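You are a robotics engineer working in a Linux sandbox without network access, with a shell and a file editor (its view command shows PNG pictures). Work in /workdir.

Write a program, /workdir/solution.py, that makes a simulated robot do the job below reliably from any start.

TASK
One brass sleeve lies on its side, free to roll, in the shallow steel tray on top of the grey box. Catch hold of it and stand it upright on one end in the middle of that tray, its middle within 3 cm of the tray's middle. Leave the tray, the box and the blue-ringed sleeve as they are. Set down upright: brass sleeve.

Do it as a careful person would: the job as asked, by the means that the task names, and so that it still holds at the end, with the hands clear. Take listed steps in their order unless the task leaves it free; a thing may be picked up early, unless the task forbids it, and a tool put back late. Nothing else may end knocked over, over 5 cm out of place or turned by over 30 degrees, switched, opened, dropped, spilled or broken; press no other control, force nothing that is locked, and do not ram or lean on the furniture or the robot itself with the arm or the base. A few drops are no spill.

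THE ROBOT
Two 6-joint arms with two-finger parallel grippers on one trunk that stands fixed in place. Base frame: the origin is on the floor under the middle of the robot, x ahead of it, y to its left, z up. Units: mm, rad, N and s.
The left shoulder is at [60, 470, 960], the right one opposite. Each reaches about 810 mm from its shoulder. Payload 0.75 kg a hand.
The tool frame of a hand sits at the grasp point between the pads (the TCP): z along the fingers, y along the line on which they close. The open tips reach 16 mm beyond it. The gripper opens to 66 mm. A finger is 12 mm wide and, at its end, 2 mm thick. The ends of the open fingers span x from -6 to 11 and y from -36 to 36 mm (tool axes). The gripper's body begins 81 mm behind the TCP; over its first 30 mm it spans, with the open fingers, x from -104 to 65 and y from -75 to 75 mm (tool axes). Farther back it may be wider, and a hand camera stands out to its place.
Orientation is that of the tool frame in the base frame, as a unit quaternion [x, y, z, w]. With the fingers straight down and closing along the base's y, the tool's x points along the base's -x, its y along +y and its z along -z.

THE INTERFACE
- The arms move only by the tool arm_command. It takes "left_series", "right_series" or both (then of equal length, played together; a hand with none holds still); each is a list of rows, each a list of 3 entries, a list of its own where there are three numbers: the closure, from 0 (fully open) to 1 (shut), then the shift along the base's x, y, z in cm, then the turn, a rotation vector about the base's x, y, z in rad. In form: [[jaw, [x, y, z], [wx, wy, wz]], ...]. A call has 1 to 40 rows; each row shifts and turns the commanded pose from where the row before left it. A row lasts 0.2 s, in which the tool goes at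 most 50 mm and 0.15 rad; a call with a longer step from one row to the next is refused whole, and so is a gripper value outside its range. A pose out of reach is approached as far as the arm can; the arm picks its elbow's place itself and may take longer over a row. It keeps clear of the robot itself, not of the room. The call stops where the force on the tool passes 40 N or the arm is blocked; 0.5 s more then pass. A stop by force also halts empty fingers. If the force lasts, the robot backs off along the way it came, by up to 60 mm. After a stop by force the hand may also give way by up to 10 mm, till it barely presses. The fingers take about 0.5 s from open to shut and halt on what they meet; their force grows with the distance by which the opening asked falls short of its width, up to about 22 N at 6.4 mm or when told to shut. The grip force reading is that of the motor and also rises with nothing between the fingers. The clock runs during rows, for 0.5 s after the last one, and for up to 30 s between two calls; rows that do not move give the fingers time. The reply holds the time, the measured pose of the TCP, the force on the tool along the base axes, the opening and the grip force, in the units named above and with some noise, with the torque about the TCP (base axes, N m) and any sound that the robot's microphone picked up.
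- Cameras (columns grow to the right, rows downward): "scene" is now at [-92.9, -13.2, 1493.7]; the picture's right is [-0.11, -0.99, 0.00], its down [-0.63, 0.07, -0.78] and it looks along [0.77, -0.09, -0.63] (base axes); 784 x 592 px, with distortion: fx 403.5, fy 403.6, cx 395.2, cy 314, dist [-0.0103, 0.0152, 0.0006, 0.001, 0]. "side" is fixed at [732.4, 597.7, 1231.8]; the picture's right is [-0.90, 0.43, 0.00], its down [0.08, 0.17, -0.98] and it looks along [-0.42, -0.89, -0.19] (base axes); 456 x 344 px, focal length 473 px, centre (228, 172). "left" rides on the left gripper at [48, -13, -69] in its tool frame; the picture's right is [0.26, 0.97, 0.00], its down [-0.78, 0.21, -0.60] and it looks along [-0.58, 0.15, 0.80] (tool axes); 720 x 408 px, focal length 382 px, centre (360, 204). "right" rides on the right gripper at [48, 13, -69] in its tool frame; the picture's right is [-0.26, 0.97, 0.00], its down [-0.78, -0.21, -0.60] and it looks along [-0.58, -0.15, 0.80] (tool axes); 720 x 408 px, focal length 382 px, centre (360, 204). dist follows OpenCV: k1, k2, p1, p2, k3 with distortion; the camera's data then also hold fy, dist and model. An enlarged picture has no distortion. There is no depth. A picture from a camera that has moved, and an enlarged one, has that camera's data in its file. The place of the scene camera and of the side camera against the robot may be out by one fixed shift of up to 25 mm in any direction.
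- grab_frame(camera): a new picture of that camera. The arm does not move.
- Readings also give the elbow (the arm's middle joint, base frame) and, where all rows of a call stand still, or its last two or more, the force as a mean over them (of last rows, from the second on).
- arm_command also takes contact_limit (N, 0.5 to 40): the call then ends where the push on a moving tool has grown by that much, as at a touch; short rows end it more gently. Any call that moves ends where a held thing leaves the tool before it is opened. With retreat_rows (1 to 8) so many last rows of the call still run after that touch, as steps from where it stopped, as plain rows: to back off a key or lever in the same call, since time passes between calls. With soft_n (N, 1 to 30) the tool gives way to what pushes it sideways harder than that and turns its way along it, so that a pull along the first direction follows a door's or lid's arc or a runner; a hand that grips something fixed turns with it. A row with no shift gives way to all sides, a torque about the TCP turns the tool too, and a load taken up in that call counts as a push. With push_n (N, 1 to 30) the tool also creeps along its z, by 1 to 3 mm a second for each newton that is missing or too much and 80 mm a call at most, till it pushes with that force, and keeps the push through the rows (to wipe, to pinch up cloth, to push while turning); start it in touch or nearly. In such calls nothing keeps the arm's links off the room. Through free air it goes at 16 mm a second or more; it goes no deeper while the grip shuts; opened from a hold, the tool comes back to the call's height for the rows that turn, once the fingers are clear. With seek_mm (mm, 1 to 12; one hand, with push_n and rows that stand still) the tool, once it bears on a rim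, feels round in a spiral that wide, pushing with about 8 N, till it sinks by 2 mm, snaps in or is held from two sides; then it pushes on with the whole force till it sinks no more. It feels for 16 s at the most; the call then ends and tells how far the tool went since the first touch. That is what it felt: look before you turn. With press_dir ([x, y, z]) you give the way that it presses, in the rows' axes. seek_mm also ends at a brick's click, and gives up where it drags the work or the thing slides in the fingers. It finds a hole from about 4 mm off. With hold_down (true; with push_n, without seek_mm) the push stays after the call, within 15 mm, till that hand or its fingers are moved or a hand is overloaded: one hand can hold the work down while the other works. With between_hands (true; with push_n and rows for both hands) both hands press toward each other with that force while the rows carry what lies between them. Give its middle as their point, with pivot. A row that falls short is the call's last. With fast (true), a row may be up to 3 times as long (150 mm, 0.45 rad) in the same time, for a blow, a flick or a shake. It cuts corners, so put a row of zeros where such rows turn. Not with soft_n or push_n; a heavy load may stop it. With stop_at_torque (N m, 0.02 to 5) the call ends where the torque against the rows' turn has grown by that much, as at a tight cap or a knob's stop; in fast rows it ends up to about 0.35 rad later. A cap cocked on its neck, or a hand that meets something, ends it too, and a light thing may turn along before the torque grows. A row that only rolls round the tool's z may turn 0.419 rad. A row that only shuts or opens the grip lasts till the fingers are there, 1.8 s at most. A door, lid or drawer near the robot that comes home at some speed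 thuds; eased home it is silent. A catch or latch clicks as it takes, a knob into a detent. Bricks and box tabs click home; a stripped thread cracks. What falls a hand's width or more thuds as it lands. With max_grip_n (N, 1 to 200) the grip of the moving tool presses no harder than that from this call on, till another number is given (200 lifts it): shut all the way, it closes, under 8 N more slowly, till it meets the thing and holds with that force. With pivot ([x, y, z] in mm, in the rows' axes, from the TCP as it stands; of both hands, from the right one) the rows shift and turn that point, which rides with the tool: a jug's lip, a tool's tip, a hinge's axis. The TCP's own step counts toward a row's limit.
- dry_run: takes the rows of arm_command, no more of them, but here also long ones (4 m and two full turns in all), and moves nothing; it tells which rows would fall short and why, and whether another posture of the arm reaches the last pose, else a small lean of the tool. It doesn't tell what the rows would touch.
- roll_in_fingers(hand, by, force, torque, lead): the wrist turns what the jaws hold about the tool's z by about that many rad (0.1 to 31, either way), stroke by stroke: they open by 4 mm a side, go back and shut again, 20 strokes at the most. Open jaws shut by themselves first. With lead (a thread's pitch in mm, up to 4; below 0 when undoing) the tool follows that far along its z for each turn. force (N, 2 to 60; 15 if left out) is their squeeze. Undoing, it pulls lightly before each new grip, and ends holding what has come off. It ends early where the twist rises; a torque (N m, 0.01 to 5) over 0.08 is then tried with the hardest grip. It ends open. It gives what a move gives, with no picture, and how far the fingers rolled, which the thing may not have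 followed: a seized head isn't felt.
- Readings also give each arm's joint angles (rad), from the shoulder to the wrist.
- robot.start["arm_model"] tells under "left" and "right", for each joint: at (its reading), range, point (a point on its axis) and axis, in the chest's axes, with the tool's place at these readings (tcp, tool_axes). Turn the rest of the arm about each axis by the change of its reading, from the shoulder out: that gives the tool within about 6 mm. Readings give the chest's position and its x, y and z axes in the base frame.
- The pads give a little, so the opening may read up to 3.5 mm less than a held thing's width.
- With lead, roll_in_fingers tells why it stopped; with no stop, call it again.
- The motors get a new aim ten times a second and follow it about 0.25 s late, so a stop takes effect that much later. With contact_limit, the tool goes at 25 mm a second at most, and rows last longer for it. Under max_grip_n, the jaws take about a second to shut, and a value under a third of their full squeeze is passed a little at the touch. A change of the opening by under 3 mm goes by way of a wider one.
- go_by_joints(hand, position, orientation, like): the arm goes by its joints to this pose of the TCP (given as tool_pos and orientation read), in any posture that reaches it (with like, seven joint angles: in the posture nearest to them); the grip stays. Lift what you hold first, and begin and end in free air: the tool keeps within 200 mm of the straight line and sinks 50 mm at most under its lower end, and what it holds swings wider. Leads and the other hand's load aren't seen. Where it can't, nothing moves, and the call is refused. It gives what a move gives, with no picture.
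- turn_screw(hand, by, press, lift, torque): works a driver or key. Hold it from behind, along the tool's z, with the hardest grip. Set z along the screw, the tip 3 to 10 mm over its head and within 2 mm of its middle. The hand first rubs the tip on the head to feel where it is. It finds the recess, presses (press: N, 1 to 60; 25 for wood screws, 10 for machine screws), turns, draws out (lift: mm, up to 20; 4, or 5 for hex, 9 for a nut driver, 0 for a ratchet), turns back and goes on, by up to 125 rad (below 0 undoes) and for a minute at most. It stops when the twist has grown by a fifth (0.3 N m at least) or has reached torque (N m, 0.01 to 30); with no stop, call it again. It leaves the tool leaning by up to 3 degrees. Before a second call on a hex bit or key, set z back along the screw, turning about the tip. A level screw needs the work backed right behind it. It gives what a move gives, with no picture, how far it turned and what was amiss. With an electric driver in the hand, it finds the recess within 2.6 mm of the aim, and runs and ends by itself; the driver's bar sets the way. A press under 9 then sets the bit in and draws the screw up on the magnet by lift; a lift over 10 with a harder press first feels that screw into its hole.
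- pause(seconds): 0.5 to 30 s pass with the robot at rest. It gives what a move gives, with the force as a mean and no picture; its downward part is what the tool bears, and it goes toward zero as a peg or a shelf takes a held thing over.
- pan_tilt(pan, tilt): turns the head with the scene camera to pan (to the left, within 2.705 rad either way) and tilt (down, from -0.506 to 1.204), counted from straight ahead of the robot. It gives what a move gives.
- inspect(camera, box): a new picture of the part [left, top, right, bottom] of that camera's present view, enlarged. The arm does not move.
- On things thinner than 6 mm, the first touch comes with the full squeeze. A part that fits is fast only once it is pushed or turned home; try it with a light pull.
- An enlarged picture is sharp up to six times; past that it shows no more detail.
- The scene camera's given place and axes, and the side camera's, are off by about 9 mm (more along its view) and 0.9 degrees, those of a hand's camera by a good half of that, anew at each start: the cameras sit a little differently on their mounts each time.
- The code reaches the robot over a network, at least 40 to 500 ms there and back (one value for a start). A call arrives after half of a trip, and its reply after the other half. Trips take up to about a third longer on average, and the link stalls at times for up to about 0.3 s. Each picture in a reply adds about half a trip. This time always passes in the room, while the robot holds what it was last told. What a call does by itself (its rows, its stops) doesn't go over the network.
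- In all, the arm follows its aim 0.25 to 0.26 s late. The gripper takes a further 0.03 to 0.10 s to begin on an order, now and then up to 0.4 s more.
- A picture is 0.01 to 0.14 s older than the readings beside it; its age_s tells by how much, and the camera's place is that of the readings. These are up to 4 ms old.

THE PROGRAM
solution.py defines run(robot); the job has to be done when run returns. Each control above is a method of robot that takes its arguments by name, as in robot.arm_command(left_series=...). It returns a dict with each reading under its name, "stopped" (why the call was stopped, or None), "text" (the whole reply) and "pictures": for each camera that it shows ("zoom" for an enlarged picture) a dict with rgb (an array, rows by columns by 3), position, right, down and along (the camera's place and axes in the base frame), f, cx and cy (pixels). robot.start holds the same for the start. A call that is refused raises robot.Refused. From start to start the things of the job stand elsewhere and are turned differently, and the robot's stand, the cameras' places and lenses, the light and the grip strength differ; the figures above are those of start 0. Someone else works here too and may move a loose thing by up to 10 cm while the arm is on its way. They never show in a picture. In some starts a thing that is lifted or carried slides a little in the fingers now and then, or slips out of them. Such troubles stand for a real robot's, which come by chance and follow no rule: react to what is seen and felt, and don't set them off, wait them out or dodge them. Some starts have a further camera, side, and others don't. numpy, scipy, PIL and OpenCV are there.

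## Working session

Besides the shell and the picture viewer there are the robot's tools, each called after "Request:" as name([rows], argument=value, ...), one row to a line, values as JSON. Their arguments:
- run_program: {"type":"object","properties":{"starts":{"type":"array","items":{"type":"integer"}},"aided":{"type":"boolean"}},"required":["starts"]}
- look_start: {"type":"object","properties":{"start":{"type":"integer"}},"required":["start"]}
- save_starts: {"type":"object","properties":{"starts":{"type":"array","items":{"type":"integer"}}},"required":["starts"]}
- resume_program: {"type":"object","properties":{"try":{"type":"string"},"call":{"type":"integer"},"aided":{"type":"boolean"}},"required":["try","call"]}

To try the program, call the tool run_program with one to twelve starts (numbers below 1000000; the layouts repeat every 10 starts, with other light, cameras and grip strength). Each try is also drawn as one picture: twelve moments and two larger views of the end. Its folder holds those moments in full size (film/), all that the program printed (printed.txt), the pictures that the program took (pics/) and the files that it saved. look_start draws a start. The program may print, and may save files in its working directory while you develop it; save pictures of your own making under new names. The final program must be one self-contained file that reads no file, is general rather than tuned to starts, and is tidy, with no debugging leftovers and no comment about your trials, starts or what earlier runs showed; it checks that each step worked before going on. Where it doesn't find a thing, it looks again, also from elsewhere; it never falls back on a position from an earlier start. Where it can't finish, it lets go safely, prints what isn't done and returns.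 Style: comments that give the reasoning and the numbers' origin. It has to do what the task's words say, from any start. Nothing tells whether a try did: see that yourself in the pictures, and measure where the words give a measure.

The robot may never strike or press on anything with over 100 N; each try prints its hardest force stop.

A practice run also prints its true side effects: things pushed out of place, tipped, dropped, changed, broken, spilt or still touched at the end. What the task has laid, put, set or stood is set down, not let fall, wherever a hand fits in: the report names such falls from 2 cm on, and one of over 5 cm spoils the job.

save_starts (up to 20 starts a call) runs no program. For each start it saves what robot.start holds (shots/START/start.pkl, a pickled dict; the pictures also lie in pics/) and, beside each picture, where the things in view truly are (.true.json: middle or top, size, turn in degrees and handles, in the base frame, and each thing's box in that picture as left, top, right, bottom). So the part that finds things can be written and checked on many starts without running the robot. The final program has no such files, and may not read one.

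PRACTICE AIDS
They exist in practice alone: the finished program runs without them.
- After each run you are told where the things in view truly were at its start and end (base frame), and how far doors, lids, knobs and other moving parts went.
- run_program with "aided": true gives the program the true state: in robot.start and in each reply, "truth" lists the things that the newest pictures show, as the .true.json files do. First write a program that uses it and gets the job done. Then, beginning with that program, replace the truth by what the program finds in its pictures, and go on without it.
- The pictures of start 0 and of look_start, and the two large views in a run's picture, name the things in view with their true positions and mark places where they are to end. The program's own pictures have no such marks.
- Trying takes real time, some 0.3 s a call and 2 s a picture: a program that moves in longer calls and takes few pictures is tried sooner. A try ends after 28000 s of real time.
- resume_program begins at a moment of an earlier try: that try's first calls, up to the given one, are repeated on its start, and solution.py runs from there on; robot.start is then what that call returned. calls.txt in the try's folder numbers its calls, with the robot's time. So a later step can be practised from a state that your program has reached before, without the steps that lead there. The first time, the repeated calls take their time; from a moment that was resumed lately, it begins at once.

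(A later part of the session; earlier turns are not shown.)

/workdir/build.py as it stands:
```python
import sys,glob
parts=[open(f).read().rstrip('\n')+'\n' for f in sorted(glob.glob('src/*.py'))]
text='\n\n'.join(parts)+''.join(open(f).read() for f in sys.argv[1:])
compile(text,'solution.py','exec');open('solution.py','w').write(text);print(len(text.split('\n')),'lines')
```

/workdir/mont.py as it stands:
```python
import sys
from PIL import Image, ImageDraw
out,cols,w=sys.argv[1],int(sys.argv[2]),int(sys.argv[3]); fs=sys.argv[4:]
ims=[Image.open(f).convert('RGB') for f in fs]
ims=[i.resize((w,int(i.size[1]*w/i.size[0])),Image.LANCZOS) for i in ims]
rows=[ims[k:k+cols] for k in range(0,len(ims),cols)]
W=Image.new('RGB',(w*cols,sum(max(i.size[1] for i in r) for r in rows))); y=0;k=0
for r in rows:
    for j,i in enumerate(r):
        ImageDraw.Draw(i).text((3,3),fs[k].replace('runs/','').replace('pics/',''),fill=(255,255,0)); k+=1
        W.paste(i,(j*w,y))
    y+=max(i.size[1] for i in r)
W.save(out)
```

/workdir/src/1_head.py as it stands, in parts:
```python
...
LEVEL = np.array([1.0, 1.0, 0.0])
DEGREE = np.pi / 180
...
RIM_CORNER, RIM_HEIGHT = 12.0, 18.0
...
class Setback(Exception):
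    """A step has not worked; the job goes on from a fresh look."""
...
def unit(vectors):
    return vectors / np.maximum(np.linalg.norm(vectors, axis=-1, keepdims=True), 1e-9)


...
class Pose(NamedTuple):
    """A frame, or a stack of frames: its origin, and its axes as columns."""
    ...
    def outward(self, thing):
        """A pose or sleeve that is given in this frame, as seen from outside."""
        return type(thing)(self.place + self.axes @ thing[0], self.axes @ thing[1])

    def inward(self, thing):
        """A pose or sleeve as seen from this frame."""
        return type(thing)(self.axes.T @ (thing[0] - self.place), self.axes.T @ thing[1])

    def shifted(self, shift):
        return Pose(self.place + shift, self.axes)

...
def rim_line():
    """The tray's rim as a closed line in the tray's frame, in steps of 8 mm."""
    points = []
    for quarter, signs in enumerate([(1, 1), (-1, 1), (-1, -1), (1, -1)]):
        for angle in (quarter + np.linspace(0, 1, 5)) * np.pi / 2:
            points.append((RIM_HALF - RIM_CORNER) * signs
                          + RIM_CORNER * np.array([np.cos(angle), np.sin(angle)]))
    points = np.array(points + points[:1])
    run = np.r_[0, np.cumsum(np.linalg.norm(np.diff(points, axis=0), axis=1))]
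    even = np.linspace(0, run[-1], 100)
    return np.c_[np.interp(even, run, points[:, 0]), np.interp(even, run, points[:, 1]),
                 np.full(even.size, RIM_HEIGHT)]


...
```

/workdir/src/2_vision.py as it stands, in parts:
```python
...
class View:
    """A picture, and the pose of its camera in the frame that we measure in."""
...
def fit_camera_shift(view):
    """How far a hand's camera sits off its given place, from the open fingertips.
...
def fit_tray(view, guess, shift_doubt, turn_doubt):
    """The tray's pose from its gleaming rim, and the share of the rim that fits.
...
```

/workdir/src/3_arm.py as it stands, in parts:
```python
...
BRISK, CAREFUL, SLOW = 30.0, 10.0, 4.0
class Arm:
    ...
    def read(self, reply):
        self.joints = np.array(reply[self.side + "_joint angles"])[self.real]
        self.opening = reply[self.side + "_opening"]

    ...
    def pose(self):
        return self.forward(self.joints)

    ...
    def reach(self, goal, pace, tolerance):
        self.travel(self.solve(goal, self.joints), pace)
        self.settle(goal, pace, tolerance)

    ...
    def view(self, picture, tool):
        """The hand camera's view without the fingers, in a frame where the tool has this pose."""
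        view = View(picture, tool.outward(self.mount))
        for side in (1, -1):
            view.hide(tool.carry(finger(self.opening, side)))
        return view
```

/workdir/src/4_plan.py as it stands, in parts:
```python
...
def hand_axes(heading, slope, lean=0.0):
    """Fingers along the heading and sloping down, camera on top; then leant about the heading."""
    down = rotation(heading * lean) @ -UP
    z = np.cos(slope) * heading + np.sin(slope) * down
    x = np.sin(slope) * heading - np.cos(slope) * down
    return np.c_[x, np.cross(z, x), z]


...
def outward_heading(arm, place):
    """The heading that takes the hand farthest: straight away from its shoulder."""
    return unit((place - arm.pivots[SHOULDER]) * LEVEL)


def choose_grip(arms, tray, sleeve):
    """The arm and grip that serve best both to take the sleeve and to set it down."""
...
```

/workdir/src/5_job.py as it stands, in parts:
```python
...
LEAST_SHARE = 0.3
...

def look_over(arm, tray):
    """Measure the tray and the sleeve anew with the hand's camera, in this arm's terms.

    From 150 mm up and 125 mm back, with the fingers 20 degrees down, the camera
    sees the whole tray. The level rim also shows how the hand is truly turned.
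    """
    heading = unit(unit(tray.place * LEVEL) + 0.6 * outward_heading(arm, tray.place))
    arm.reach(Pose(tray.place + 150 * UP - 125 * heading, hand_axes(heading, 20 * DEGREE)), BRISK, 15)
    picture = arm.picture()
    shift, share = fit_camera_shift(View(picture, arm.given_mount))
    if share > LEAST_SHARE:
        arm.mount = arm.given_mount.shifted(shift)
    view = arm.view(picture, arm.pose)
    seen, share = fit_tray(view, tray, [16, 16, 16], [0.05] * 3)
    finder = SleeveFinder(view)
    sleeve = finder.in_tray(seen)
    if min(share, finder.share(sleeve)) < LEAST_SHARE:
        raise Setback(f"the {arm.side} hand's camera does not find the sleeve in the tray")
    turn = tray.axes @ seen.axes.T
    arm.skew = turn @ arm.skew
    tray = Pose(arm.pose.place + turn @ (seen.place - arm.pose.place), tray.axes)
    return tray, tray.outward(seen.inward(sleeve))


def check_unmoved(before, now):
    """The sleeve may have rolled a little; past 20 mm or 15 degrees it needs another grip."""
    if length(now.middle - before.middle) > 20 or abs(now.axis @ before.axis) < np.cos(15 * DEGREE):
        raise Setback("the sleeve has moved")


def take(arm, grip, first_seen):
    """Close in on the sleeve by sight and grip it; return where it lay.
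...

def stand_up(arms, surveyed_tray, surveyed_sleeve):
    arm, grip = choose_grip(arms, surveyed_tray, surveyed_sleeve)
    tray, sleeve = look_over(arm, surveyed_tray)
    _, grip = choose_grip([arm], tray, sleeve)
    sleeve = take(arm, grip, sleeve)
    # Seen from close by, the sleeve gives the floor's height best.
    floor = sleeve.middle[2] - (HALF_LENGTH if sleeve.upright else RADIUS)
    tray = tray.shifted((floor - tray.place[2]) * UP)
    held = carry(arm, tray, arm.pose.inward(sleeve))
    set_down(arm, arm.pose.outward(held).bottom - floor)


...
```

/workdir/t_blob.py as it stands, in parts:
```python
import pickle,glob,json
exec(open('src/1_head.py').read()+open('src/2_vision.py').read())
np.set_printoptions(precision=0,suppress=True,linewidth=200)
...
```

```bash
cd /workdir && cut -c1-200 runs/008_start3/printed.txt | sed 's/  */ /g'
```

```text
 1 2.3 l park [ 273.6 287.7 1141.5] miss [ 3.6 -2.3 1.5] q [0.703 -0.225 1.541 0.005 1.829 0.710] lead [ 5 -17 21 -4 -8 -3] F15 o 66.0 
 2 4.1 r park [ 272.4 -286.4 1140. ] miss [2.4 3.6 0. ] q [0.710 -0.225 1.546 0.005 1.826 0.716] lead [ -1 -17 16 -4 -4 -8] F17 o 66.0 
 @5 TRAY [536.2 -24.2 974.4] err [16.2 9.8 -8.6] turn [ 0.6 -0.7 0.6] share 0.72 0.7s
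 @5 IN_TRAY [ 484. -25.2 1000.5] tilt 89 yaw 1 rel [-51.9 -0.2 26.7] relerr [ 3.1 -0.2 -0.3] share 0.53 TRUE [-55. 0. 27.] tilt 90 err [19. 8.8 -9.5] 0.9s
 GRIP right heading 1 slope 48 lean 0 clear 9.8 stretch 0.920 0.4s
 6 14.8 r look_over [ 411. -59.9 1130.5] miss [-4. -4.9 6.2] q [1.138 0.164 1.553 -1.216 0.899 -1.695] lead [ -7 -1 28 -47 -34 47] F6 o 66.0 
 CAM [-1.1 0.6 -6.9] share 0.58
 @7 TRAY [519. -29.7 953. ] err [ -1. 4.3 -30. ] turn [ 4.4 0.6 -3.2] share 0.51 0.6s
 @7 IN_TRAY [465.7 -31.8 980.1] tilt 89 yaw -4 rel [-53.4 -3. 26.7] relerr [ 1.6 -3. -0.3] share 0.50 TRUE [-55. 0. 27.] tilt 90 err [ 0.7 2.2 -29.9] 0.7s
 OVER tray err [ -0.9 -2.3 -30.9] skew [-4.4 -0.6 3.8]
 GRIP right heading -0 slope 48 lean 0 clear 9.8 stretch 0.875 0.2s
 8 18.6 r take [ 423.2 -43.4 1040.5] miss [ 4.9 -3.7 -3.3] q [1.082 0.461 1.157 -0.695 1.225 -1.801] lead [ -4 -12 26 -18 -42 24] F24 o 66.0 
 @9 NEAR [461.3 -40.9 998.9] tilt 88 yaw 0 tool [-0.7 -4. 56.3] drift [-4.5 -1. 20.1] share 0.71 TRUE [-55. 0. 27.] tilt 90 err [ -3.7 -6.9 -11.1] 0.3s
Setback: the sleeve has moved.
 10 20.5 r withdraw [ 424.5 -43.2 1066.4] miss [1.3 0.2 0.9] q [1.080 0.464 1.066 -0.677 1.292 -1.861] lead [ -2 -15 34 -19 -43 28] F25 o 66.0 
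 11 23.2 r withdraw [ 381.7 -37.3 1122.4] miss [ 5.1 4.1 -14.9] q [1.168 0.461 0.880 -0.686 1.518 -1.922] lead [ 2 -50 42 -13 -44 24] F6 o 66.0 
 12 30.6 r withdraw/park [ 270.3 -292.3 1142.6] miss [ 0.1 -2.3 2.6] q [0.665 -0.304 1.614 0.052 1.740 0.761] lead [ -2 -16 18 3 -5 5] F16 o 66.0 
 @15 TRAY [535.8 -24.2 974.8] err [15.8 9.8 -8.2] turn [ 0.6 -0.7 0.6] share 0.70 0.6s
 @15 IN_TRAY [ 483.5 -25.2 1000.8] tilt 89 yaw 1 rel [-51.9 -0.2 26.7] relerr [ 3.1 -0.2 -0.3] share 0.54 TRUE [-55. 0. 27.] tilt 90 err [18.5 8.8 -9.2] 0.8s
 GRIP right heading 1 slope 48 lean 0 clear 9.8 stretch 0.919 0.4s
 16 40.9 r look_over [ 410.3 -60.2 1129.5] miss [-4.3 -5.1 4.9] q [1.150 0.182 1.531 -1.218 0.948 -1.578] lead [ -7 -2 31 -48 -36 47] F6 o 66.0 
 CAM [-1.1 0.6 -6.8] share 0.59
 @17 TRAY [514.1 -43.1 962.9] err [ -5.9 -9.1 -20.1] turn [1.3 3.4 1.4] share 0.60 0.6s
 @17 IN_TRAY [462.4 -43.6 992.7] tilt 87 yaw 1 rel [-53.4 1.4 26.7] relerr [ 1.6 1.4 -0.3] share 0.69 TRUE [-55. 0. 27.] tilt 90 err [ -2.6 -9.6 -17.3] 0.7s
 OVER tray err [ 3.9 -14.2 -14. ] skew [-5.8 -3.9 2.9]
 GRIP right heading 0 slope 48 lean 0 clear 9.8 stretch 0.881 0.2s
 18 44.8 r take [ 428.5 -52.4 1057.6] miss [ 5.5 -4.9 -3. ] q [1.042 0.433 1.121 -0.604 1.244 -1.897] lead [ -3 -9 26 -17 -41 25] F23 o 66.0 
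 @19 NEAR [ 463.3 -41.2 1001.2] tilt 88 yaw -1 tool [-13.3 -12.7 64.6] drift [-7.3 6.1 5.5] share 0.63 TRUE [-55. 0. 27.] tilt 90 err [-1.7 -7.2 -8.8] 0.3s
 20 46.5 r take/settle [ 418. -43.1 1064.9] miss [ 2.3 -2.7 -1.2] q [1.063 0.435 1.089 -0.585 1.267 -1.897] lead [ 1 -11 25 -12 -46 25] F24 o 66.0 
 @21 NEAR [ 462.8 -41.4 1000.9] tilt 90 yaw -1 tool [-10.1 -2.2 77.4] drift [-0.5 -0.1 -0.3] share 0.72 TRUE [-55. 0. 27.] tilt 90 err [-2.2 -7.4 -9.1] 0.3s
 22 48.4 r take [ 427.8 -38.5 1045.6] miss [-2.5 2.5 5.8] q [1.047 0.463 1.107 -0.581 1.211 -1.881] lead [ -5 -6 34 -14 -50 17] F8 o 66.0 
 23 49.5 r take/settle [ 430.8 -41. 1038.7] miss [ 0.5 -0. -1.1] q [1.038 0.464 1.126 -0.578 1.194 -1.888] lead [ -2 -7 34 -19 -47 18] F9 o 66.0 
 @24 NEAR [ 463.2 -41.5 1002.5] tilt 88 yaw -1 tool [-0.1 0.5 48.6] drift [ 0.4 -0.1 1.6] share 0.63 TRUE [-55. 0. 27.] tilt 90 err [-1.8 -7.5 -7.5] 0.3s
 25 53.2 r take [ 451.7 -40.7 1001.7] miss [-1. 0.5 -1.6] q [1.004 0.529 1.140 -0.588 1.124 -1.874] lead [ -3 -9 34 -24 -49 26] F5 o 66.0 
 26 54.2 r take/settle [ 452.9 -41.3 1001.5] miss [ 0.2 -0. -1.9] q [1.004 0.531 1.140 -0.597 1.124 -1.866] lead [ -4 -11 31 -20 -46 25] F13 o 66.0 
 @27 NEAR [ 462.4 -40.8 1003. ] tilt 89 yaw -1 tool [ 8.1 -0.7 5.2] drift [-0.8 0.7 0.5] share 0.63 TRUE [-55. 0. 27.] tilt 90 err [-2.6 -6.8 -7. ] 0.3s
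 28 57.1 r take/set_jaws [ 453.7 -41.4 1000.8] miss [ 0.8 -0.1 -0.6] q [1.002 0.532 1.140 -0.595 1.121 -1.866] lead [ -2 -12 31 -22 -43 25] F7 o 53.2 
 29 58.7 r carry/settle [ 457.7 -42. 1019.2] miss [ -0.9 -0.1 -13. ] q [0.993 0.546 1.049 -0.564 1.196 -1.927] lead [ -4 -25 18 -23 -44 16] F30 o 53.2 
 30 59.9 r carry/settle [ 459.7 -41.8 1033. ] miss [1. 0. 0.8] q [0.991 0.548 1.002 -0.559 1.229 -1.951] lead [ -1 -27 25 -29 -46 24] F32 o 53.2 
 @31 IN_FINGERS [ 7.8 -0.6 4.8] tilt 88 yaw -1 swivel 50 share 0.66 TRUE [-49. -1. 59.] tilt 90 err [-2.3 -6.4 -7.5] 0.4s
 STAND [ 525. -47.4 1043.3] heading 9 slope 40 tilt 0 stretch 0.910 0.1s
 32 66.3 r carry [ 524.1 -44.5 1030. ] miss [ -1.1 2.9 -13.5] q [0.888 0.548 1.093 -0.630 0.890 1.059] lead [ -3 -27 -22 -11 6 2] F20 o 53.2 
 33 67.5 r carry/settle [ 524. -47.9 1036.7] miss [-1.1 -0.5 -6.7] q [0.887 0.548 1.065 -0.618 0.932 1.045] lead [ -4 -27 -43 -3 16 -8] F18 o 53.2 
 34 68.5 r carry/settle [ 525. -47.4 1045.1] miss [-0. -0. 1.8] q [0.885 0.548 1.038 -0.604 0.948 1.028] lead [ -4 -27 -36 -8 10 -1] F19 o 53.2 
 @35 IN_FINGERS [ 7.8 -0.7 4.7] tilt 3 yaw 14 swivel 54 share 0.56 TRUE [ 0. -6. 56.] tilt 3 err [ 3.8 -8.3 -2.8] 0.5s
 STAND [ 524.7 -47.5 1043.3] heading 6 slope 36 tilt 0 stretch 0.908 0.1s
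 36 70.3 r set_down [ 525.2 -47. 1045.7] miss [0.2 0.4 4.6] q [0.885 0.548 1.037 -0.604 0.946 1.031] lead [ -4 -27 -21 -14 1 5] F16 o 53.2 
 37 71.5 r set_down [ 525.2 -46.9 1042.2] miss [0.2 0.6 0.5] q [0.885 0.548 1.049 -0.609 0.935 1.042] lead [ -4 -27 -21 -13 4 -1] F20 o 53.2 
 38 72.8 r set_down [ 526.3 -47.9 1036.9] miss [ 1.3 -0.5 -1.3] q [0.883 0.548 1.068 -0.620 0.918 1.045] lead [ -2 -27 -28 -7 14 -1] F8 o 53.2 
 39 74.0 r set_down [ 525.4 -49. 1035.9] miss [ 0.4 -1.6 3. ] q [0.883 0.546 1.072 -0.618 0.922 1.049] lead [ 0 -25 -20 -11 3 7] F18 o 53.2 
 40 75.3 r set_down [ 524.9 -48. 1032.2] miss [-0.1 -0.6 0.3] q [0.883 0.546 1.084 -0.618 0.908 1.058] lead [ 1 -25 -17 -17 -2 10] F19 o 53.2 
 41 76.5 r set_down [ 525.5 -46.8 1029.1] miss [0.5 0.7 0.9] q [0.883 0.546 1.098 -0.627 0.887 1.072] lead [ 2 -25 -15 -19 2 8] F15 o 53.2 
 42 77.7 r set_down [ 525.2 -47.3 1024.1] miss [ 0.2 0.1 -1. ] q [0.885 0.546 1.117 -0.646 0.874 1.082] lead [ 0 -25 -21 -8 8 4] F17 o 53.2 
 43 78.9 r set_down [ 525.2 -47.5 1023.6] miss [ 0.3 -0.1 3.4] q [0.885 0.546 1.119 -0.648 0.873 1.086] lead [ -2 -25 -12 -3 -2 10] F10 o 53.2 
 44 80.1 r set_down [ 525.6 -47.6 1023.4] miss [ 0.6 -0.2 3.8] q [0.883 0.541 1.131 -0.651 0.857 1.089] lead [ -2 -20 -13 5 2 13] F23 o 53.2 
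 45 81.4 r set_down [ 525.2 -47. 1022.7] miss [0.3 0.5 3.4] q [0.883 0.538 1.140 -0.653 0.845 1.096] lead [ -3 -17 -11 11 4 14] F25 o 53.2 
 46 83.8 r set_down/set_jaws [ 523.7 -45.5 1019.6] miss [-1.6 1.5 -3.2] q [0.883 0.538 1.147 -0.641 0.836 1.112] lead [ -3 -17 -18 -1 13 -2] F6 o 66.0 
 47 85.2 r withdraw [ 522.6 -46.8 1038.9] miss [-1.1 -1.4 -5.7] q [0.881 0.536 1.075 -0.586 0.913 1.065] lead [ 1 -15 -26 -2 10 -4] F13 o 66.0 
 48 87.8 r withdraw [ 472.4 -52.8 1102.4] miss [ 2.1 3.9 -1.9] q [0.956 0.393 1.096 -0.586 1.056 1.059] lead [ -1 -33 -6 -1 7 -3] F20 o 66.0 
 49 90.9 r withdraw/park [ 267.1 -290.1 1152. ] miss [-2.9 -0.1 12. ] q [0.627 -0.267 1.550 0.126 1.820 0.712] lead [ -7 -17 20 0 -5 -15] F16 o 66.0 
 @52 TRAY [536.2 -24.1 974.6] err [16.2 9.9 -8.4] turn [ 0.7 -0.8 0.7] share 0.65 0.6s
 @52 IN_TRAY [ 539. -29.1 1008.1] tilt 1 yaw 41 rel [ 3.2 -4.7 33.5] relerr [ 3.2 0.3 -0.5] share 0.51 TRUE [ 0. -5. 34.] tilt 0 err [19. 9.9 -8.9] 0.8s
Done: the sleeve stands 6 mm from the tray's middle.
END [ 0. -5. 34.] tilt 0.0
 
```

```bash
cd /workdir && ls runs/008_start3 && python mont.py pics/m13.png 4 480 runs/008_start3/fit_*.jpg
```

```text
calls.txt
film
film.png
fit_005.jpg
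fit_007.jpg
fit_009.jpg
fit_015.jpg
fit_017.jpg
fit_019.jpg
fit_021.jpg
fit_024.jpg
fit_027.jpg
fit_031.jpg
fit_035.jpg
fit_052.jpg
log.pkl
pics
printed.txt
solution.py
```

View /workdir/pics/m13.png

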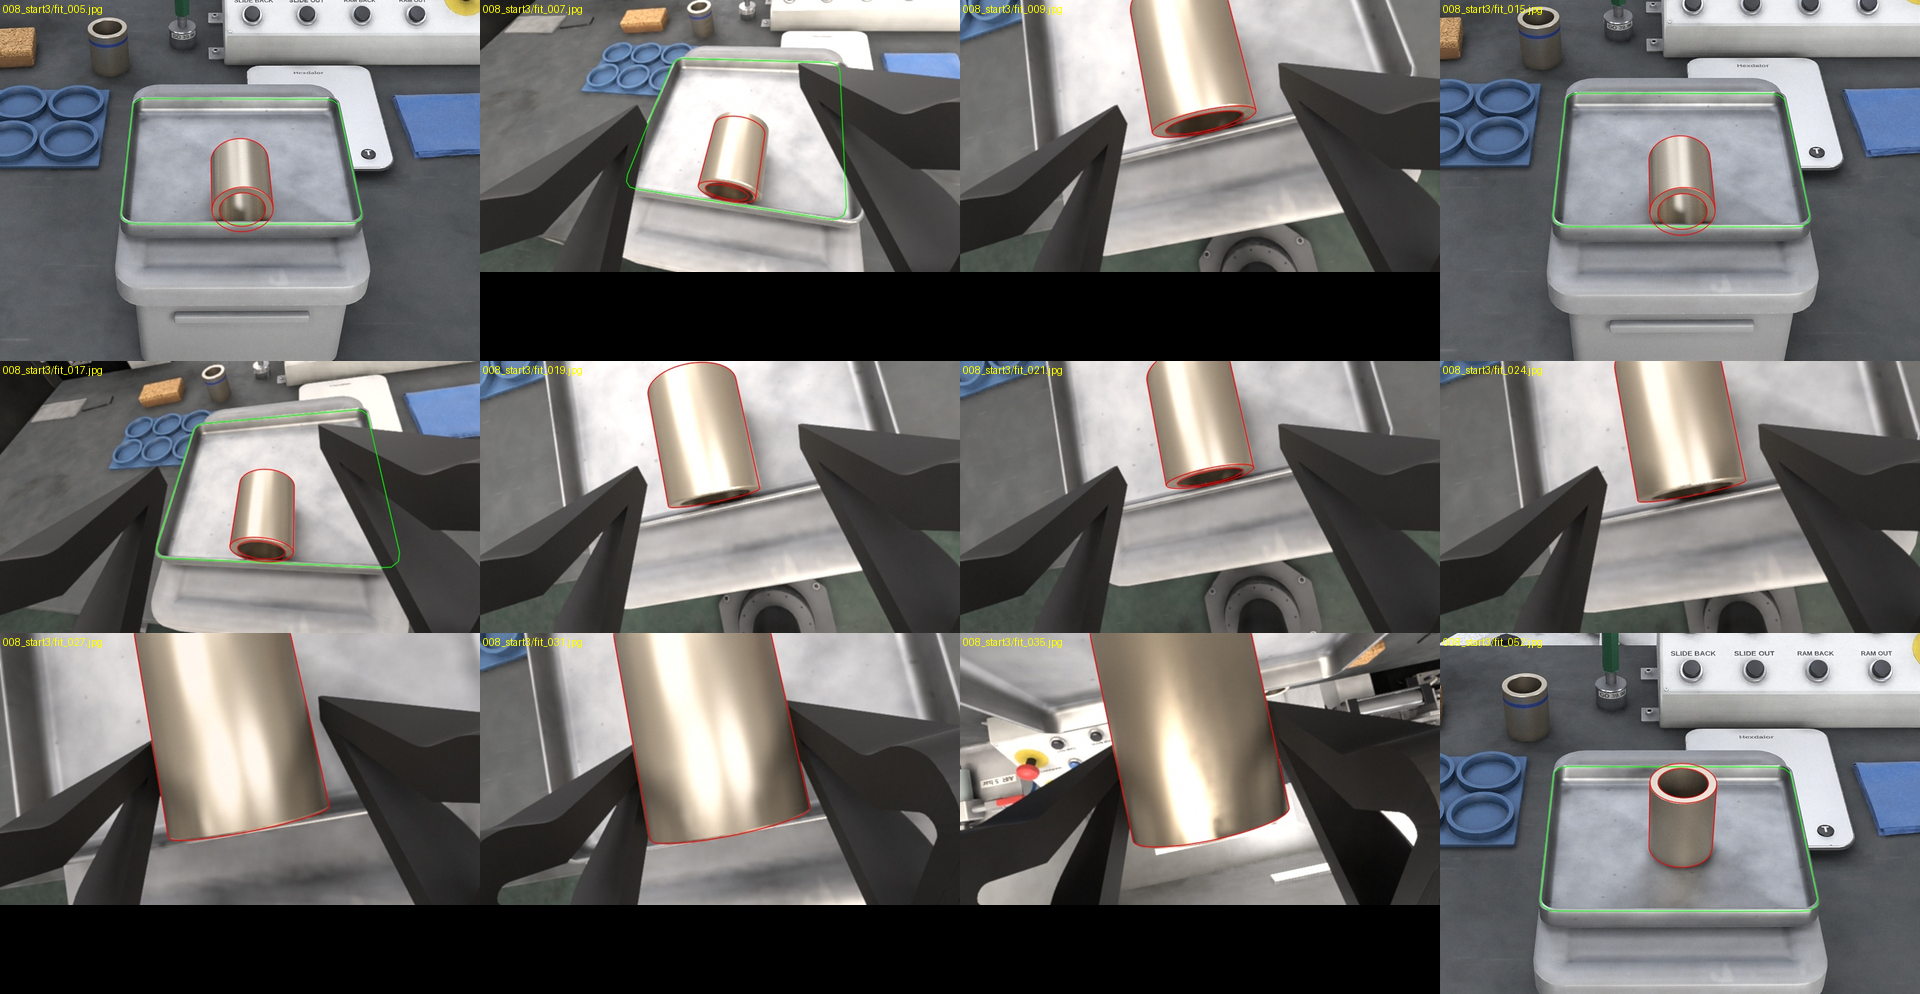

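```bash
cd /workdir && python - <<'EOF'
s=open('src/5_job.py').read()
a=s.index("def look_over(");b=s.index("def check_unmoved(")
s=s[:a]+'''def look_over(arm, tray):
    """The tray as the hand's camera finds it, in terms of this arm's readings.

    From 300 mm off, with the fingers 20 degrees down, all four sides of the rim
    show between them. The level rim also tells how the hand is truly turned.
    """
    axes = hand_axes(unit(unit(tray.place * LEVEL) + 0.4 * outward_heading(arm, tray.place)), 20 * DEGREE)
    ahead = axes @ (arm.mount.place + 300 * arm.mount.axes[:, 2])
    arm.reach(Pose(tray.place - ahead, axes), BRISK, 15)
    picture = arm.picture()
    shift, share = fit_camera_shift(View(picture, arm.given_mount))
    if share > LEAST_SHARE:
        arm.mount = arm.given_mount.shifted(shift)
    seen, share = fit_tray(arm.view(picture, arm.pose), tray, [16, 16, 16], [0.05] * 3)
    if share < LEAST_SHARE:
        raise Setback(f"the {arm.side} hand's camera does not find the tray")
    turn = tray.axes @ seen.axes.T
    arm.skew = turn @ arm.skew
    return Pose(arm.pose.place + turn @ (seen.place - arm.pose.place), tray.axes)


'''+s[b:]
s=s.replace('''def stand_up(arms, surveyed_tray, surveyed_sleeve):
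    arm, grip = choose_grip(arms, surveyed_tray, surveyed_sleeve)
    tray, sleeve = look_over(arm, surveyed_tray)
    _, grip = choose_grip([arm], tray, sleeve)
    sleeve = take(arm, grip, sleeve)
''','''def stand_up(arms, tray, sleeve):
    arm, grip = choose_grip(arms, tray, sleeve)
    in_tray = tray.inward(sleeve)
    tray = look_over(arm, tray)
    sleeve = take(arm, grip, tray.outward(in_tray))
''')
open('src/5_job.py','w').write(s)
s=open('src/1_head.py').read()
s=s.replace('''    """The tray's rim as a closed line in the tray's frame, in steps of 8 mm."""''','''    """The gleam on the tray's rim as a closed line in the tray's frame, in steps of 8 mm.

    The rim is rounded, so the gleam lies some 2.5 mm under its top.
    """''').replace("np.full(even.size, RIM_HEIGHT)","np.full(even.size, RIM_HEIGHT - 2.5)")
open('src/1_head.py','w').write(s)
EOF
python build.py dev.py
cat > summ.py <<'EOF'
import sys,glob,re
for d in sorted(glob.glob(f'runs/{sys.argv[1]}_*'),key=lambda x:int(x.split('start')[1])):
    L=[re.sub(' +',' ',l).replace('[ ','[').strip() for l in open(d+'/printed.txt')]
    out=[];sh={}
    for l in L:
        m=re.search(r'(TRAY|IN_TRAY|NEAR|IN_FINGERS|CAM) .*share ([-\d.]+)',l)
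        if m: sh.setdefault(m[1],[]).append(float(m[2]))
        if l.startswith('OVER'): out.append(l[10:])
        if 'IN_FINGERS' in l: out.append('H'+re.search(r'\[.*?\]',l)[0]+re.search(r'swivel (\S+)',l)[1]+(' t'+re.search(r'TRUE.*tilt (\d+)',l)[1] if 'TRUE' in l else ''))
        if re.match('Setback|Done|Not done|END|Traceback|\\w*Error|PRELUDE',l): out.append(l.replace(" from the tray's middle",'').replace('the sleeve ',''))
        m=re.match(r'(\d+) [\d.]+ [lr] (\S+) .* o [-\d.]+ (\S.*)',l)
        if m: out.append(f'!{m[1]} {m[2]} {m[3][:60]}')
    print(d[5:],' | '.join(out),'| min shares',*['%.2f'%min(sh.get(k,[9])) for k in('TRAY','IN_TRAY','CAM','NEAR','IN_FINGERS')],'looks',len(sh.get('NEAR',[])))
EOF
```

```text
1046 lines
```

Request:
run_program(starts=[3,8,9,10,11,12,13,14,15,17], aided=true)

```text
start 3: the program ran to its end; ended at 15 s after 7 calls; force stops 0; side effects: none; picture: runs/009_start3/film.png
truly, at the start (base frame, mm): brass sleeve middle [465.0, -34.0, 1010.0], turned -90.0 degrees; blank tray top [520.0, -34.0, 983.0], turned -90.0 degrees; steel tray middle [520.0, -34.0, 990.0], turned -90.0 degrees; box lid middle [520.0, -34.0, 967.0], turned 0.0 degrees; shipping box middle [520.0, -34.0, 911.0], turned 0.0 degrees; parts scale tare button middle [679.0, -199.0, 869.0], slid to -0.0 (shut 0.0, open 2.0)
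truly, at the end (base frame, mm): brass sleeve middle [465.0, -34.0, 1010.0], turned -90.0 degrees; blank tray top [520.0, -34.0, 983.0], turned -90.0 degrees; steel tray middle [520.0, -34.0, 990.0], turned -90.0 degrees; box lid middle [520.0, -34.0, 967.0], turned 0.0 degrees; shipping box middle [520.0, -34.0, 911.0], turned 0.0 degrees; parts scale tare button middle [679.0, -199.0, 869.0], slid to -0.0 (shut 0.0, open 2.0)
truly, parts that move: parts scale tare button slides from 0 (shut) to 2 (open) mm: -0 at the start, -0 to -0 on the way, -0 at the end
*a,**k); return r
                                         ~~~~~^^^^^^^^^^^^^^^^^^^^^^^^^^^^^^^^^
  File "solution.py", line 1033, in <lambda>
    _wrap(globals(),'look_over',lambda r,dt,arm,tray:print('    OVER tray err',r[0].place-_R.tray(),'skew',np.degrees(rotation_vector(arm.skew))))
                                                                               ^^^^^^^^^^
AttributeError: 'numpy.ndarray' object has no attribute 'place'. Did you mean: 'trace'?
END [-55.   0.  27.] tilt 90.0

start 8: the program ran to its end; ended at 14 s after 7 calls; force stops 0; side effects: none; picture: runs/009_start8/film.png
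truly, at the start (base frame, mm): brass sleeve middle [515.0, 81.0, 1010.0], turned -90.0 degrees; blank tray top [570.0, 81.0, 983.0], turned -90.0 degrees; steel tray middle [570.0, 81.0, 990.0], turned -90.0 degrees; box lid middle [570.0, 81.0, 967.0], turned 0.0 degrees; shipping box middle [570.0, 81.0, 911.0], turned 0.0 degrees
truly, at the end (base frame, mm): brass sleeve middle [515.0, 81.0, 1010.0], turned -90.0 degrees; blank tray top [570.0, 81.0, 983.0], turned -90.0 degrees; steel tray middle [570.0, 81.0, 990.0], turned -90.0 degrees; box lid middle [570.0, 81.0, 967.0], turned 0.0 degrees; shipping box middle [570.0, 81.0, 911.0], turned 0.0 degrees; parts scale tare button middle [729.0, -84.0, 869.0], slid to -0.0 (shut 0.0, open 2.0)
truly, parts that move: parts scale tare button slides from 0 (shut) to 2 (open) mm: -0 at the start, -0 to -0 on the way, -0 at the end
*a,**k); return r
                                         ~~~~~^^^^^^^^^^^^^^^^^^^^^^^^^^^^^^^^^
  File "solution.py", line 1033, in <lambda>
    _wrap(globals(),'look_over',lambda r,dt,arm,tray:print('    OVER tray err',r[0].place-_R.tray(),'skew',np.degrees(rotation_vector(arm.skew))))
                                                                               ^^^^^^^^^^
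AttributeError: 'numpy.ndarray' object has no attribute 'place'. Did you mean: 'trace'?
END [-55.   0.  27.] tilt 90.0

start 9: the program ran to its end; ended at 16 s after 7 calls; force stops 0; side effects: none; picture: runs/009_start9/film.png
truly, at the start (base frame, mm): brass sleeve middle [515.0, 22.0, 1010.0], turned -90.0 degrees; blank tray top [570.0, 22.0, 983.0], turned -90.0 degrees; steel tray middle [570.0, 22.0, 990.0], turned -90.0 degrees; box lid middle [570.0, 22.0, 967.0], turned 0.0 degrees; shipping box middle [570.0, 22.0, 911.0], turned 0.0 degrees
truly, at the end (base frame, mm): brass sleeve middle [515.0, 22.0, 1010.0], turned -90.0 degrees; blank tray top [570.0, 22.0, 983.0], turned -90.0 degrees; steel tray middle [570.0, 22.0, 990.0], turned -90.0 degrees; box lid middle [570.0, 22.0, 967.0], turned 0.0 degrees; shipping box middle [570.0, 22.0, 911.0], turned 0.0 degrees; parts scale tare button middle [729.0, -143.0, 869.0], slid to -0.0 (shut 0.0, open 2.0)
truly, parts that move: parts scale tare button slides from 0 (shut) to 2 (open) mm: -0 at the start, -0 to -0 on the way, -0 at the end
*a,**k); return r
                                         ~~~~~^^^^^^^^^^^^^^^^^^^^^^^^^^^^^^^^^
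  File "solution.py", line 1033, in <lambda>
    _wrap(globals(),'look_over',lambda r,dt,arm,tray:print('    OVER tray err',r[0].place-_R.tray(),'skew',np.degrees(rotation_vector(arm.skew))))
                                                                               ^^^^^^^^^^
AttributeError: 'numpy.ndarray' object has no attribute 'place'. Did you mean: 'trace'?
END [-55.   0.  27.] tilt 90.0

start 10: the program ran to its end; ended at 15 s after 7 calls; force stops 0; side effects: none; picture: runs/009_start10/film.png
truly, at the start (base frame, mm): brass sleeve middle [515.0, 19.0, 1010.0], turned -90.0 degrees; blank tray top [570.0, 19.0, 983.0], turned -90.0 degrees; steel tray middle [570.0, 19.0, 990.0], turned -90.0 degrees; box lid middle [570.0, 19.0, 967.0], turned 0.0 degrees; shipping box middle [570.0, 19.0, 911.0], turned 0.0 degrees
truly, at the end (base frame, mm): brass sleeve middle [515.0, 19.0, 1010.0], turned -90.0 degrees; blank tray top [570.0, 19.0, 983.0], turned -90.0 degrees; steel tray middle [570.0, 19.0, 990.0], turned -90.0 degrees; box lid middle [570.0, 19.0, 967.0], turned 0.0 degrees; shipping box middle [570.0, 19.0, 911.0], turned 0.0 degrees; parts scale tare button middle [729.0, -146.0, 869.0], slid to -0.0 (shut 0.0, open 2.0)
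truly, parts that move: parts scale tare button slides from 0 (shut) to 2 (open) mm: -0 at the start, -0 to -0 on the way, -0 at the end
*a,**k); return r
                                         ~~~~~^^^^^^^^^^^^^^^^^^^^^^^^^^^^^^^^^
  File "solution.py", line 1033, in <lambda>
    _wrap(globals(),'look_over',lambda r,dt,arm,tray:print('    OVER tray err',r[0].place-_R.tray(),'skew',np.degrees(rotation_vector(arm.skew))))
                                                                               ^^^^^^^^^^
AttributeError: 'numpy.ndarray' object has no attribute 'place'. Did you mean: 'trace'?
END [-55.   0.  27.] tilt 90.0

start 11: the program ran to its end; ended at 15 s after 7 calls; force stops 0; side effects: none; picture: runs/009_start11/film.png
truly, at the start (base frame, mm): brass sleeve middle [434.0, 0.0, 1010.0], turned -90.0 degrees; blank tray top [489.0, 0.0, 983.0], turned -90.0 degrees; steel tray middle [489.0, 0.0, 990.0], turned -90.0 degrees; box lid middle [489.0, 0.0, 967.0], turned 0.0 degrees; shipping box middle [489.0, 0.0, 911.0], turned 0.0 degrees; parts scale tare button middle [648.0, -165.0, 869.0], slid to -0.0 (shut 0.0, open 2.0)
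truly, at the end (base frame, mm): brass sleeve middle [434.0, 0.0, 1010.0], turned -90.0 degrees; blank tray top [489.0, 0.0, 983.0], turned -90.0 degrees; steel tray middle [489.0, 0.0, 990.0], turned -90.0 degrees; box lid middle [489.0, 0.0, 967.0], turned 0.0 degrees; shipping box middle [489.0, 0.0, 911.0], turned 0.0 degrees; parts scale tare button middle [648.0, -165.0, 869.0], slid to -0.0 (shut 0.0, open 2.0)
truly, parts that move: parts scale tare button slides from 0 (shut) to 2 (open) mm: -0 at the start, -0 to -0 on the way, -0 at the end
*a,**k); return r
                                         ~~~~~^^^^^^^^^^^^^^^^^^^^^^^^^^^^^^^^^
  File "solution.py", line 1033, in <lambda>
    _wrap(globals(),'look_over',lambda r,dt,arm,tray:print('    OVER tray err',r[0].place-_R.tray(),'skew',np.degrees(rotation_vector(arm.skew))))
                                                                               ^^^^^^^^^^
AttributeError: 'numpy.ndarray' object has no attribute 'place'. Did you mean: 'trace'?
END [-55.   0.  27.] tilt 90.0

start 12: the program ran to its end; ended at 18 s after 7 calls; force stops 0; side effects: none; picture: runs/009_start12/film.png
truly, at the start (base frame, mm): brass sleeve middle [465.0, 6.0, 1010.0], turned -90.0 degrees; blank tray top [520.0, 6.0, 983.0], turned -90.0 degrees; steel tray middle [520.0, 6.0, 990.0], turned -90.0 degrees; box lid middle [520.0, 6.0, 967.0], turned 0.0 degrees; shipping box middle [520.0, 6.0, 911.0], turned 0.0 degrees
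truly, at the end (base frame, mm): brass sleeve middle [465.0, 6.0, 1010.0], turned -90.0 degrees; blank tray top [520.0, 6.0, 983.0], turned -90.0 degrees; steel tray middle [520.0, 6.0, 990.0], turned -90.0 degrees; box lid middle [520.0, 6.0, 967.0], turned 0.0 degrees; shipping box middle [520.0, 6.0, 911.0], turned 0.0 degrees
*a,**k); return r
                                         ~~~~~^^^^^^^^^^^^^^^^^^^^^^^^^^^^^^^^^
  File "solution.py", line 1033, in <lambda>
    _wrap(globals(),'look_over',lambda r,dt,arm,tray:print('    OVER tray err',r[0].place-_R.tray(),'skew',np.degrees(rotation_vector(arm.skew))))
                                                                               ^^^^^^^^^^
AttributeError: 'numpy.ndarray' object has no attribute 'place'. Did you mean: 'trace'?
END [-55.   0.  27.] tilt 90.0

start 13: the program ran to its end; ended at 18 s after 7 calls; force stops 0; side effects: none; picture: runs/009_start13/film.png
truly, at the start (base frame, mm): brass sleeve middle [465.0, -34.0, 1010.0], turned -90.0 degrees; blank tray top [520.0, -34.0, 983.0], turned -90.0 degrees; steel tray middle [520.0, -34.0, 990.0], turned -90.0 degrees; box lid middle [520.0, -34.0, 967.0], turned 0.0 degrees; shipping box middle [520.0, -34.0, 911.0], turned 0.0 degrees
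truly, at the end (base frame, mm): brass sleeve middle [465.0, -34.0, 1010.0], turned -90.0 degrees; blank tray top [520.0, -34.0, 983.0], turned -90.0 degrees; steel tray middle [520.0, -34.0, 990.0], turned -90.0 degrees; box lid middle [520.0, -34.0, 967.0], turned 0.0 degrees; shipping box middle [520.0, -34.0, 911.0], turned 0.0 degrees; parts scale tare button middle [679.0, -199.0, 869.0], slid to -0.0 (shut 0.0, open 2.0)
truly, parts that move: parts scale tare button slides from 0 (shut) to 2 (open) mm: -0 at the start, -0 to -0 on the way, -0 at the end
*a,**k); return r
                                         ~~~~~^^^^^^^^^^^^^^^^^^^^^^^^^^^^^^^^^
  File "solution.py", line 1033, in <lambda>
    _wrap(globals(),'look_over',lambda r,dt,arm,tray:print('    OVER tray err',r[0].place-_R.tray(),'skew',np.degrees(rotation_vector(arm.skew))))
                                                                               ^^^^^^^^^^
AttributeError: 'numpy.ndarray' object has no attribute 'place'. Did you mean: 'trace'?
END [-55.   0.  27.] tilt 90.0

start 14: the program ran to its end; ended at 17 s after 7 calls; force stops 0; side effects: none; picture: runs/009_start14/film.png
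truly, at the start (base frame, mm): brass sleeve middle [490.0, 0.0, 1010.0], turned -90.0 degrees; blank tray top [545.0, 0.0, 983.0], turned -90.0 degrees; steel tray middle [545.0, 0.0, 990.0], turned -90.0 degrees; box lid middle [545.0, 0.0, 967.0], turned 0.0 degrees; shipping box middle [545.0, 0.0, 911.0], turned 0.0 degrees
truly, at the end (base frame, mm): brass sleeve middle [490.0, 0.0, 1010.0], turned -90.0 degrees; blank tray top [545.0, 0.0, 983.0], turned -90.0 degrees; steel tray middle [545.0, 0.0, 990.0], turned -90.0 degrees; box lid middle [545.0, 0.0, 967.0], turned 0.0 degrees; shipping box middle [545.0, 0.0, 911.0], turned 0.0 degrees; parts scale tare button middle [704.0, -165.0, 869.0], slid to -0.0 (shut 0.0, open 2.0)
truly, parts that move: parts scale tare button slides from 0 (shut) to 2 (open) mm: -0 at the start, -0 to -0 on the way, -0 at the end
*a,**k); return r
                                         ~~~~~^^^^^^^^^^^^^^^^^^^^^^^^^^^^^^^^^
  File "solution.py", line 1033, in <lambda>
    _wrap(globals(),'look_over',lambda r,dt,arm,tray:print('    OVER tray err',r[0].place-_R.tray(),'skew',np.degrees(rotation_vector(arm.skew))))
                                                                               ^^^^^^^^^^
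AttributeError: 'numpy.ndarray' object has no attribute 'place'. Did you mean: 'trace'?
END [-55.   0.  27.] tilt 90.0

start 15: the program ran to its end; ended at 17 s after 7 calls; force stops 0; side effects: none; picture: runs/009_start15/film.png
truly, at the start (base frame, mm): brass sleeve middle [515.0, 33.0, 1010.0], turned -90.0 degrees; blank tray top [570.0, 33.0, 983.0], turned -90.0 degrees; steel tray middle [570.0, 33.0, 990.0], turned -90.0 degrees; box lid middle [570.0, 33.0, 967.0], turned 0.0 degrees; shipping box middle [570.0, 33.0, 911.0], turned 0.0 degrees
truly, at the end (base frame, mm): brass sleeve middle [515.0, 33.0, 1010.0], turned -90.0 degrees; blank tray top [570.0, 33.0, 983.0], turned -90.0 degrees; steel tray middle [570.0, 33.0, 990.0], turned -90.0 degrees; box lid middle [570.0, 33.0, 967.0], turned 0.0 degrees; shipping box middle [570.0, 33.0, 911.0], turned 0.0 degrees
*a,**k); return r
                                         ~~~~~^^^^^^^^^^^^^^^^^^^^^^^^^^^^^^^^^
  File "solution.py", line 1033, in <lambda>
    _wrap(globals(),'look_over',lambda r,dt,arm,tray:print('    OVER tray err',r[0].place-_R.tray(),'skew',np.degrees(rotation_vector(arm.skew))))
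                                                                               ^^^^^^^^^^
AttributeError: 'numpy.ndarray' object has no attribute 'place'. Did you mean: 'trace'?
END [-55.   0.  27.] tilt 90.0

start 17: the program ran to its end; ended at 16 s after 7 calls; force stops 0; side effects: none; picture: runs/009_start17/film.png
truly, at the start (base frame, mm): brass sleeve middle [415.0, 69.0, 1010.0], turned -90.0 degrees; blank tray top [470.0, 69.0, 983.0], turned -90.0 degrees; steel tray middle [470.0, 69.0, 990.0], turned -90.0 degrees; box lid middle [470.0, 69.0, 967.0], turned 0.0 degrees; shipping box middle [470.0, 69.0, 911.0], turned 0.0 degrees; parts scale tare button middle [629.0, -96.0, 869.0], slid to -0.0 (shut 0.0, open 2.0)
truly, at the end (base frame, mm): brass sleeve middle [415.0, 69.0, 1010.0], turned -90.0 degrees; blank tray top [470.0, 69.0, 983.0], turned -90.0 degrees; steel tray middle [470.0, 69.0, 990.0], turned -90.0 degrees; box lid middle [470.0, 69.0, 967.0], turned 0.0 degrees; shipping box middle [470.0, 69.0, 911.0], turned 0.0 degrees; parts scale tare button middle [629.0, -96.0, 869.0], slid to -0.0 (shut 0.0, open 2.0)
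truly, parts that move: parts scale tare button slides from 0 (shut) to 2 (open) mm: -0 at the start, -0 to -0 on the way, -0 at the end
*a,**k); return r
                                         ~~~~~^^^^^^^^^^^^^^^^^^^^^^^^^^^^^^^^^
  File "solution.py", line 1033, in <lambda>
    _wrap(globals(),'look_over',lambda r,dt,arm,tray:print('    OVER tray err',r[0].place-_R.tray(),'skew',np.degrees(rotation_vector(arm.skew))))
                                                                               ^^^^^^^^^^
AttributeError: 'numpy.ndarray' object has no attribute 'place'. Did you mean: 'trace'?
END [-55.   0.  27.] tilt 90.0
```

```bash
cd /workdir && sed -i "s/OVER tray err',r\[0\].place/OVER tray err',r.place/" dev.py && python build.py dev.py && for d in runs/009*; do grep -h "@5 IN_TRAY" $d/printed.txt | grep -o "relerr.*share ...." | tr '\n' ' '; grep -h "@7 TRAY" $d/printed.txt | grep -o "err.*"; done; python mont.py pics/m14.png 4 480 runs/009*/fit_007.jpg
```

```text
1046 lines
relerr [-0.8 -0.1 -0.3] share 0.50 err [ -0.1   1.6 -38.8] turn [-1.8  0.1 -0.2] share 0.74 0.6s
relerr [-2.1 -0.1 -0.3] share 0.53 err [ 11.9   5.  -29.6] turn [-0.9  1.8  0.2] share 0.50 0.6s
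relerr [-1.2 -0.1 -0.3] share 0.42 err [ -1.9 -10.5 -20.9] turn [ 0.5 -0.8 -1.7] share 0.67 0.6s
relerr [-1.4  0.1 -0.3] share 0.43 err [ -6.6   2.9 -11.8] turn [ 0.9  1.3 -1.7] share 0.33 0.6s
relerr [-1.3  0.2 -0.3] share 0.46 err [ 9.8 -9.3  1.9] turn [-2.8 -2.4  0.3] share 0.40 0.6s
relerr [-1.   0.2 -0.3] share 0.59 err [7.8 3.3 7.1] turn [-0.5  0.7  2.8] share 0.65 0.6s
relerr [-1.6 -0.1 -0.3] share 0.43 err [14.3 10.   9.6] turn [ 3.9 -4.  -1.7] share 0.47 0.6s
relerr [-0.2 -0.  -0.3] share 0.52 err [ -8.4   1.8 -12.8] turn [ 5.4  4.2 -2.3] share 0.68 0.6s
relerr [-1.3 -0.1 -0.3] share 0.52 err [-5.8  2.4 -8.5] turn [-1.9  3.1  1.4] share 0.71 0.6s
relerr [-2.5 -0.  -0.3] share 0.49 err [  8.2  13.5 -26.9] turn [-1.   3.2  1. ] share 0.50 0.6s
```

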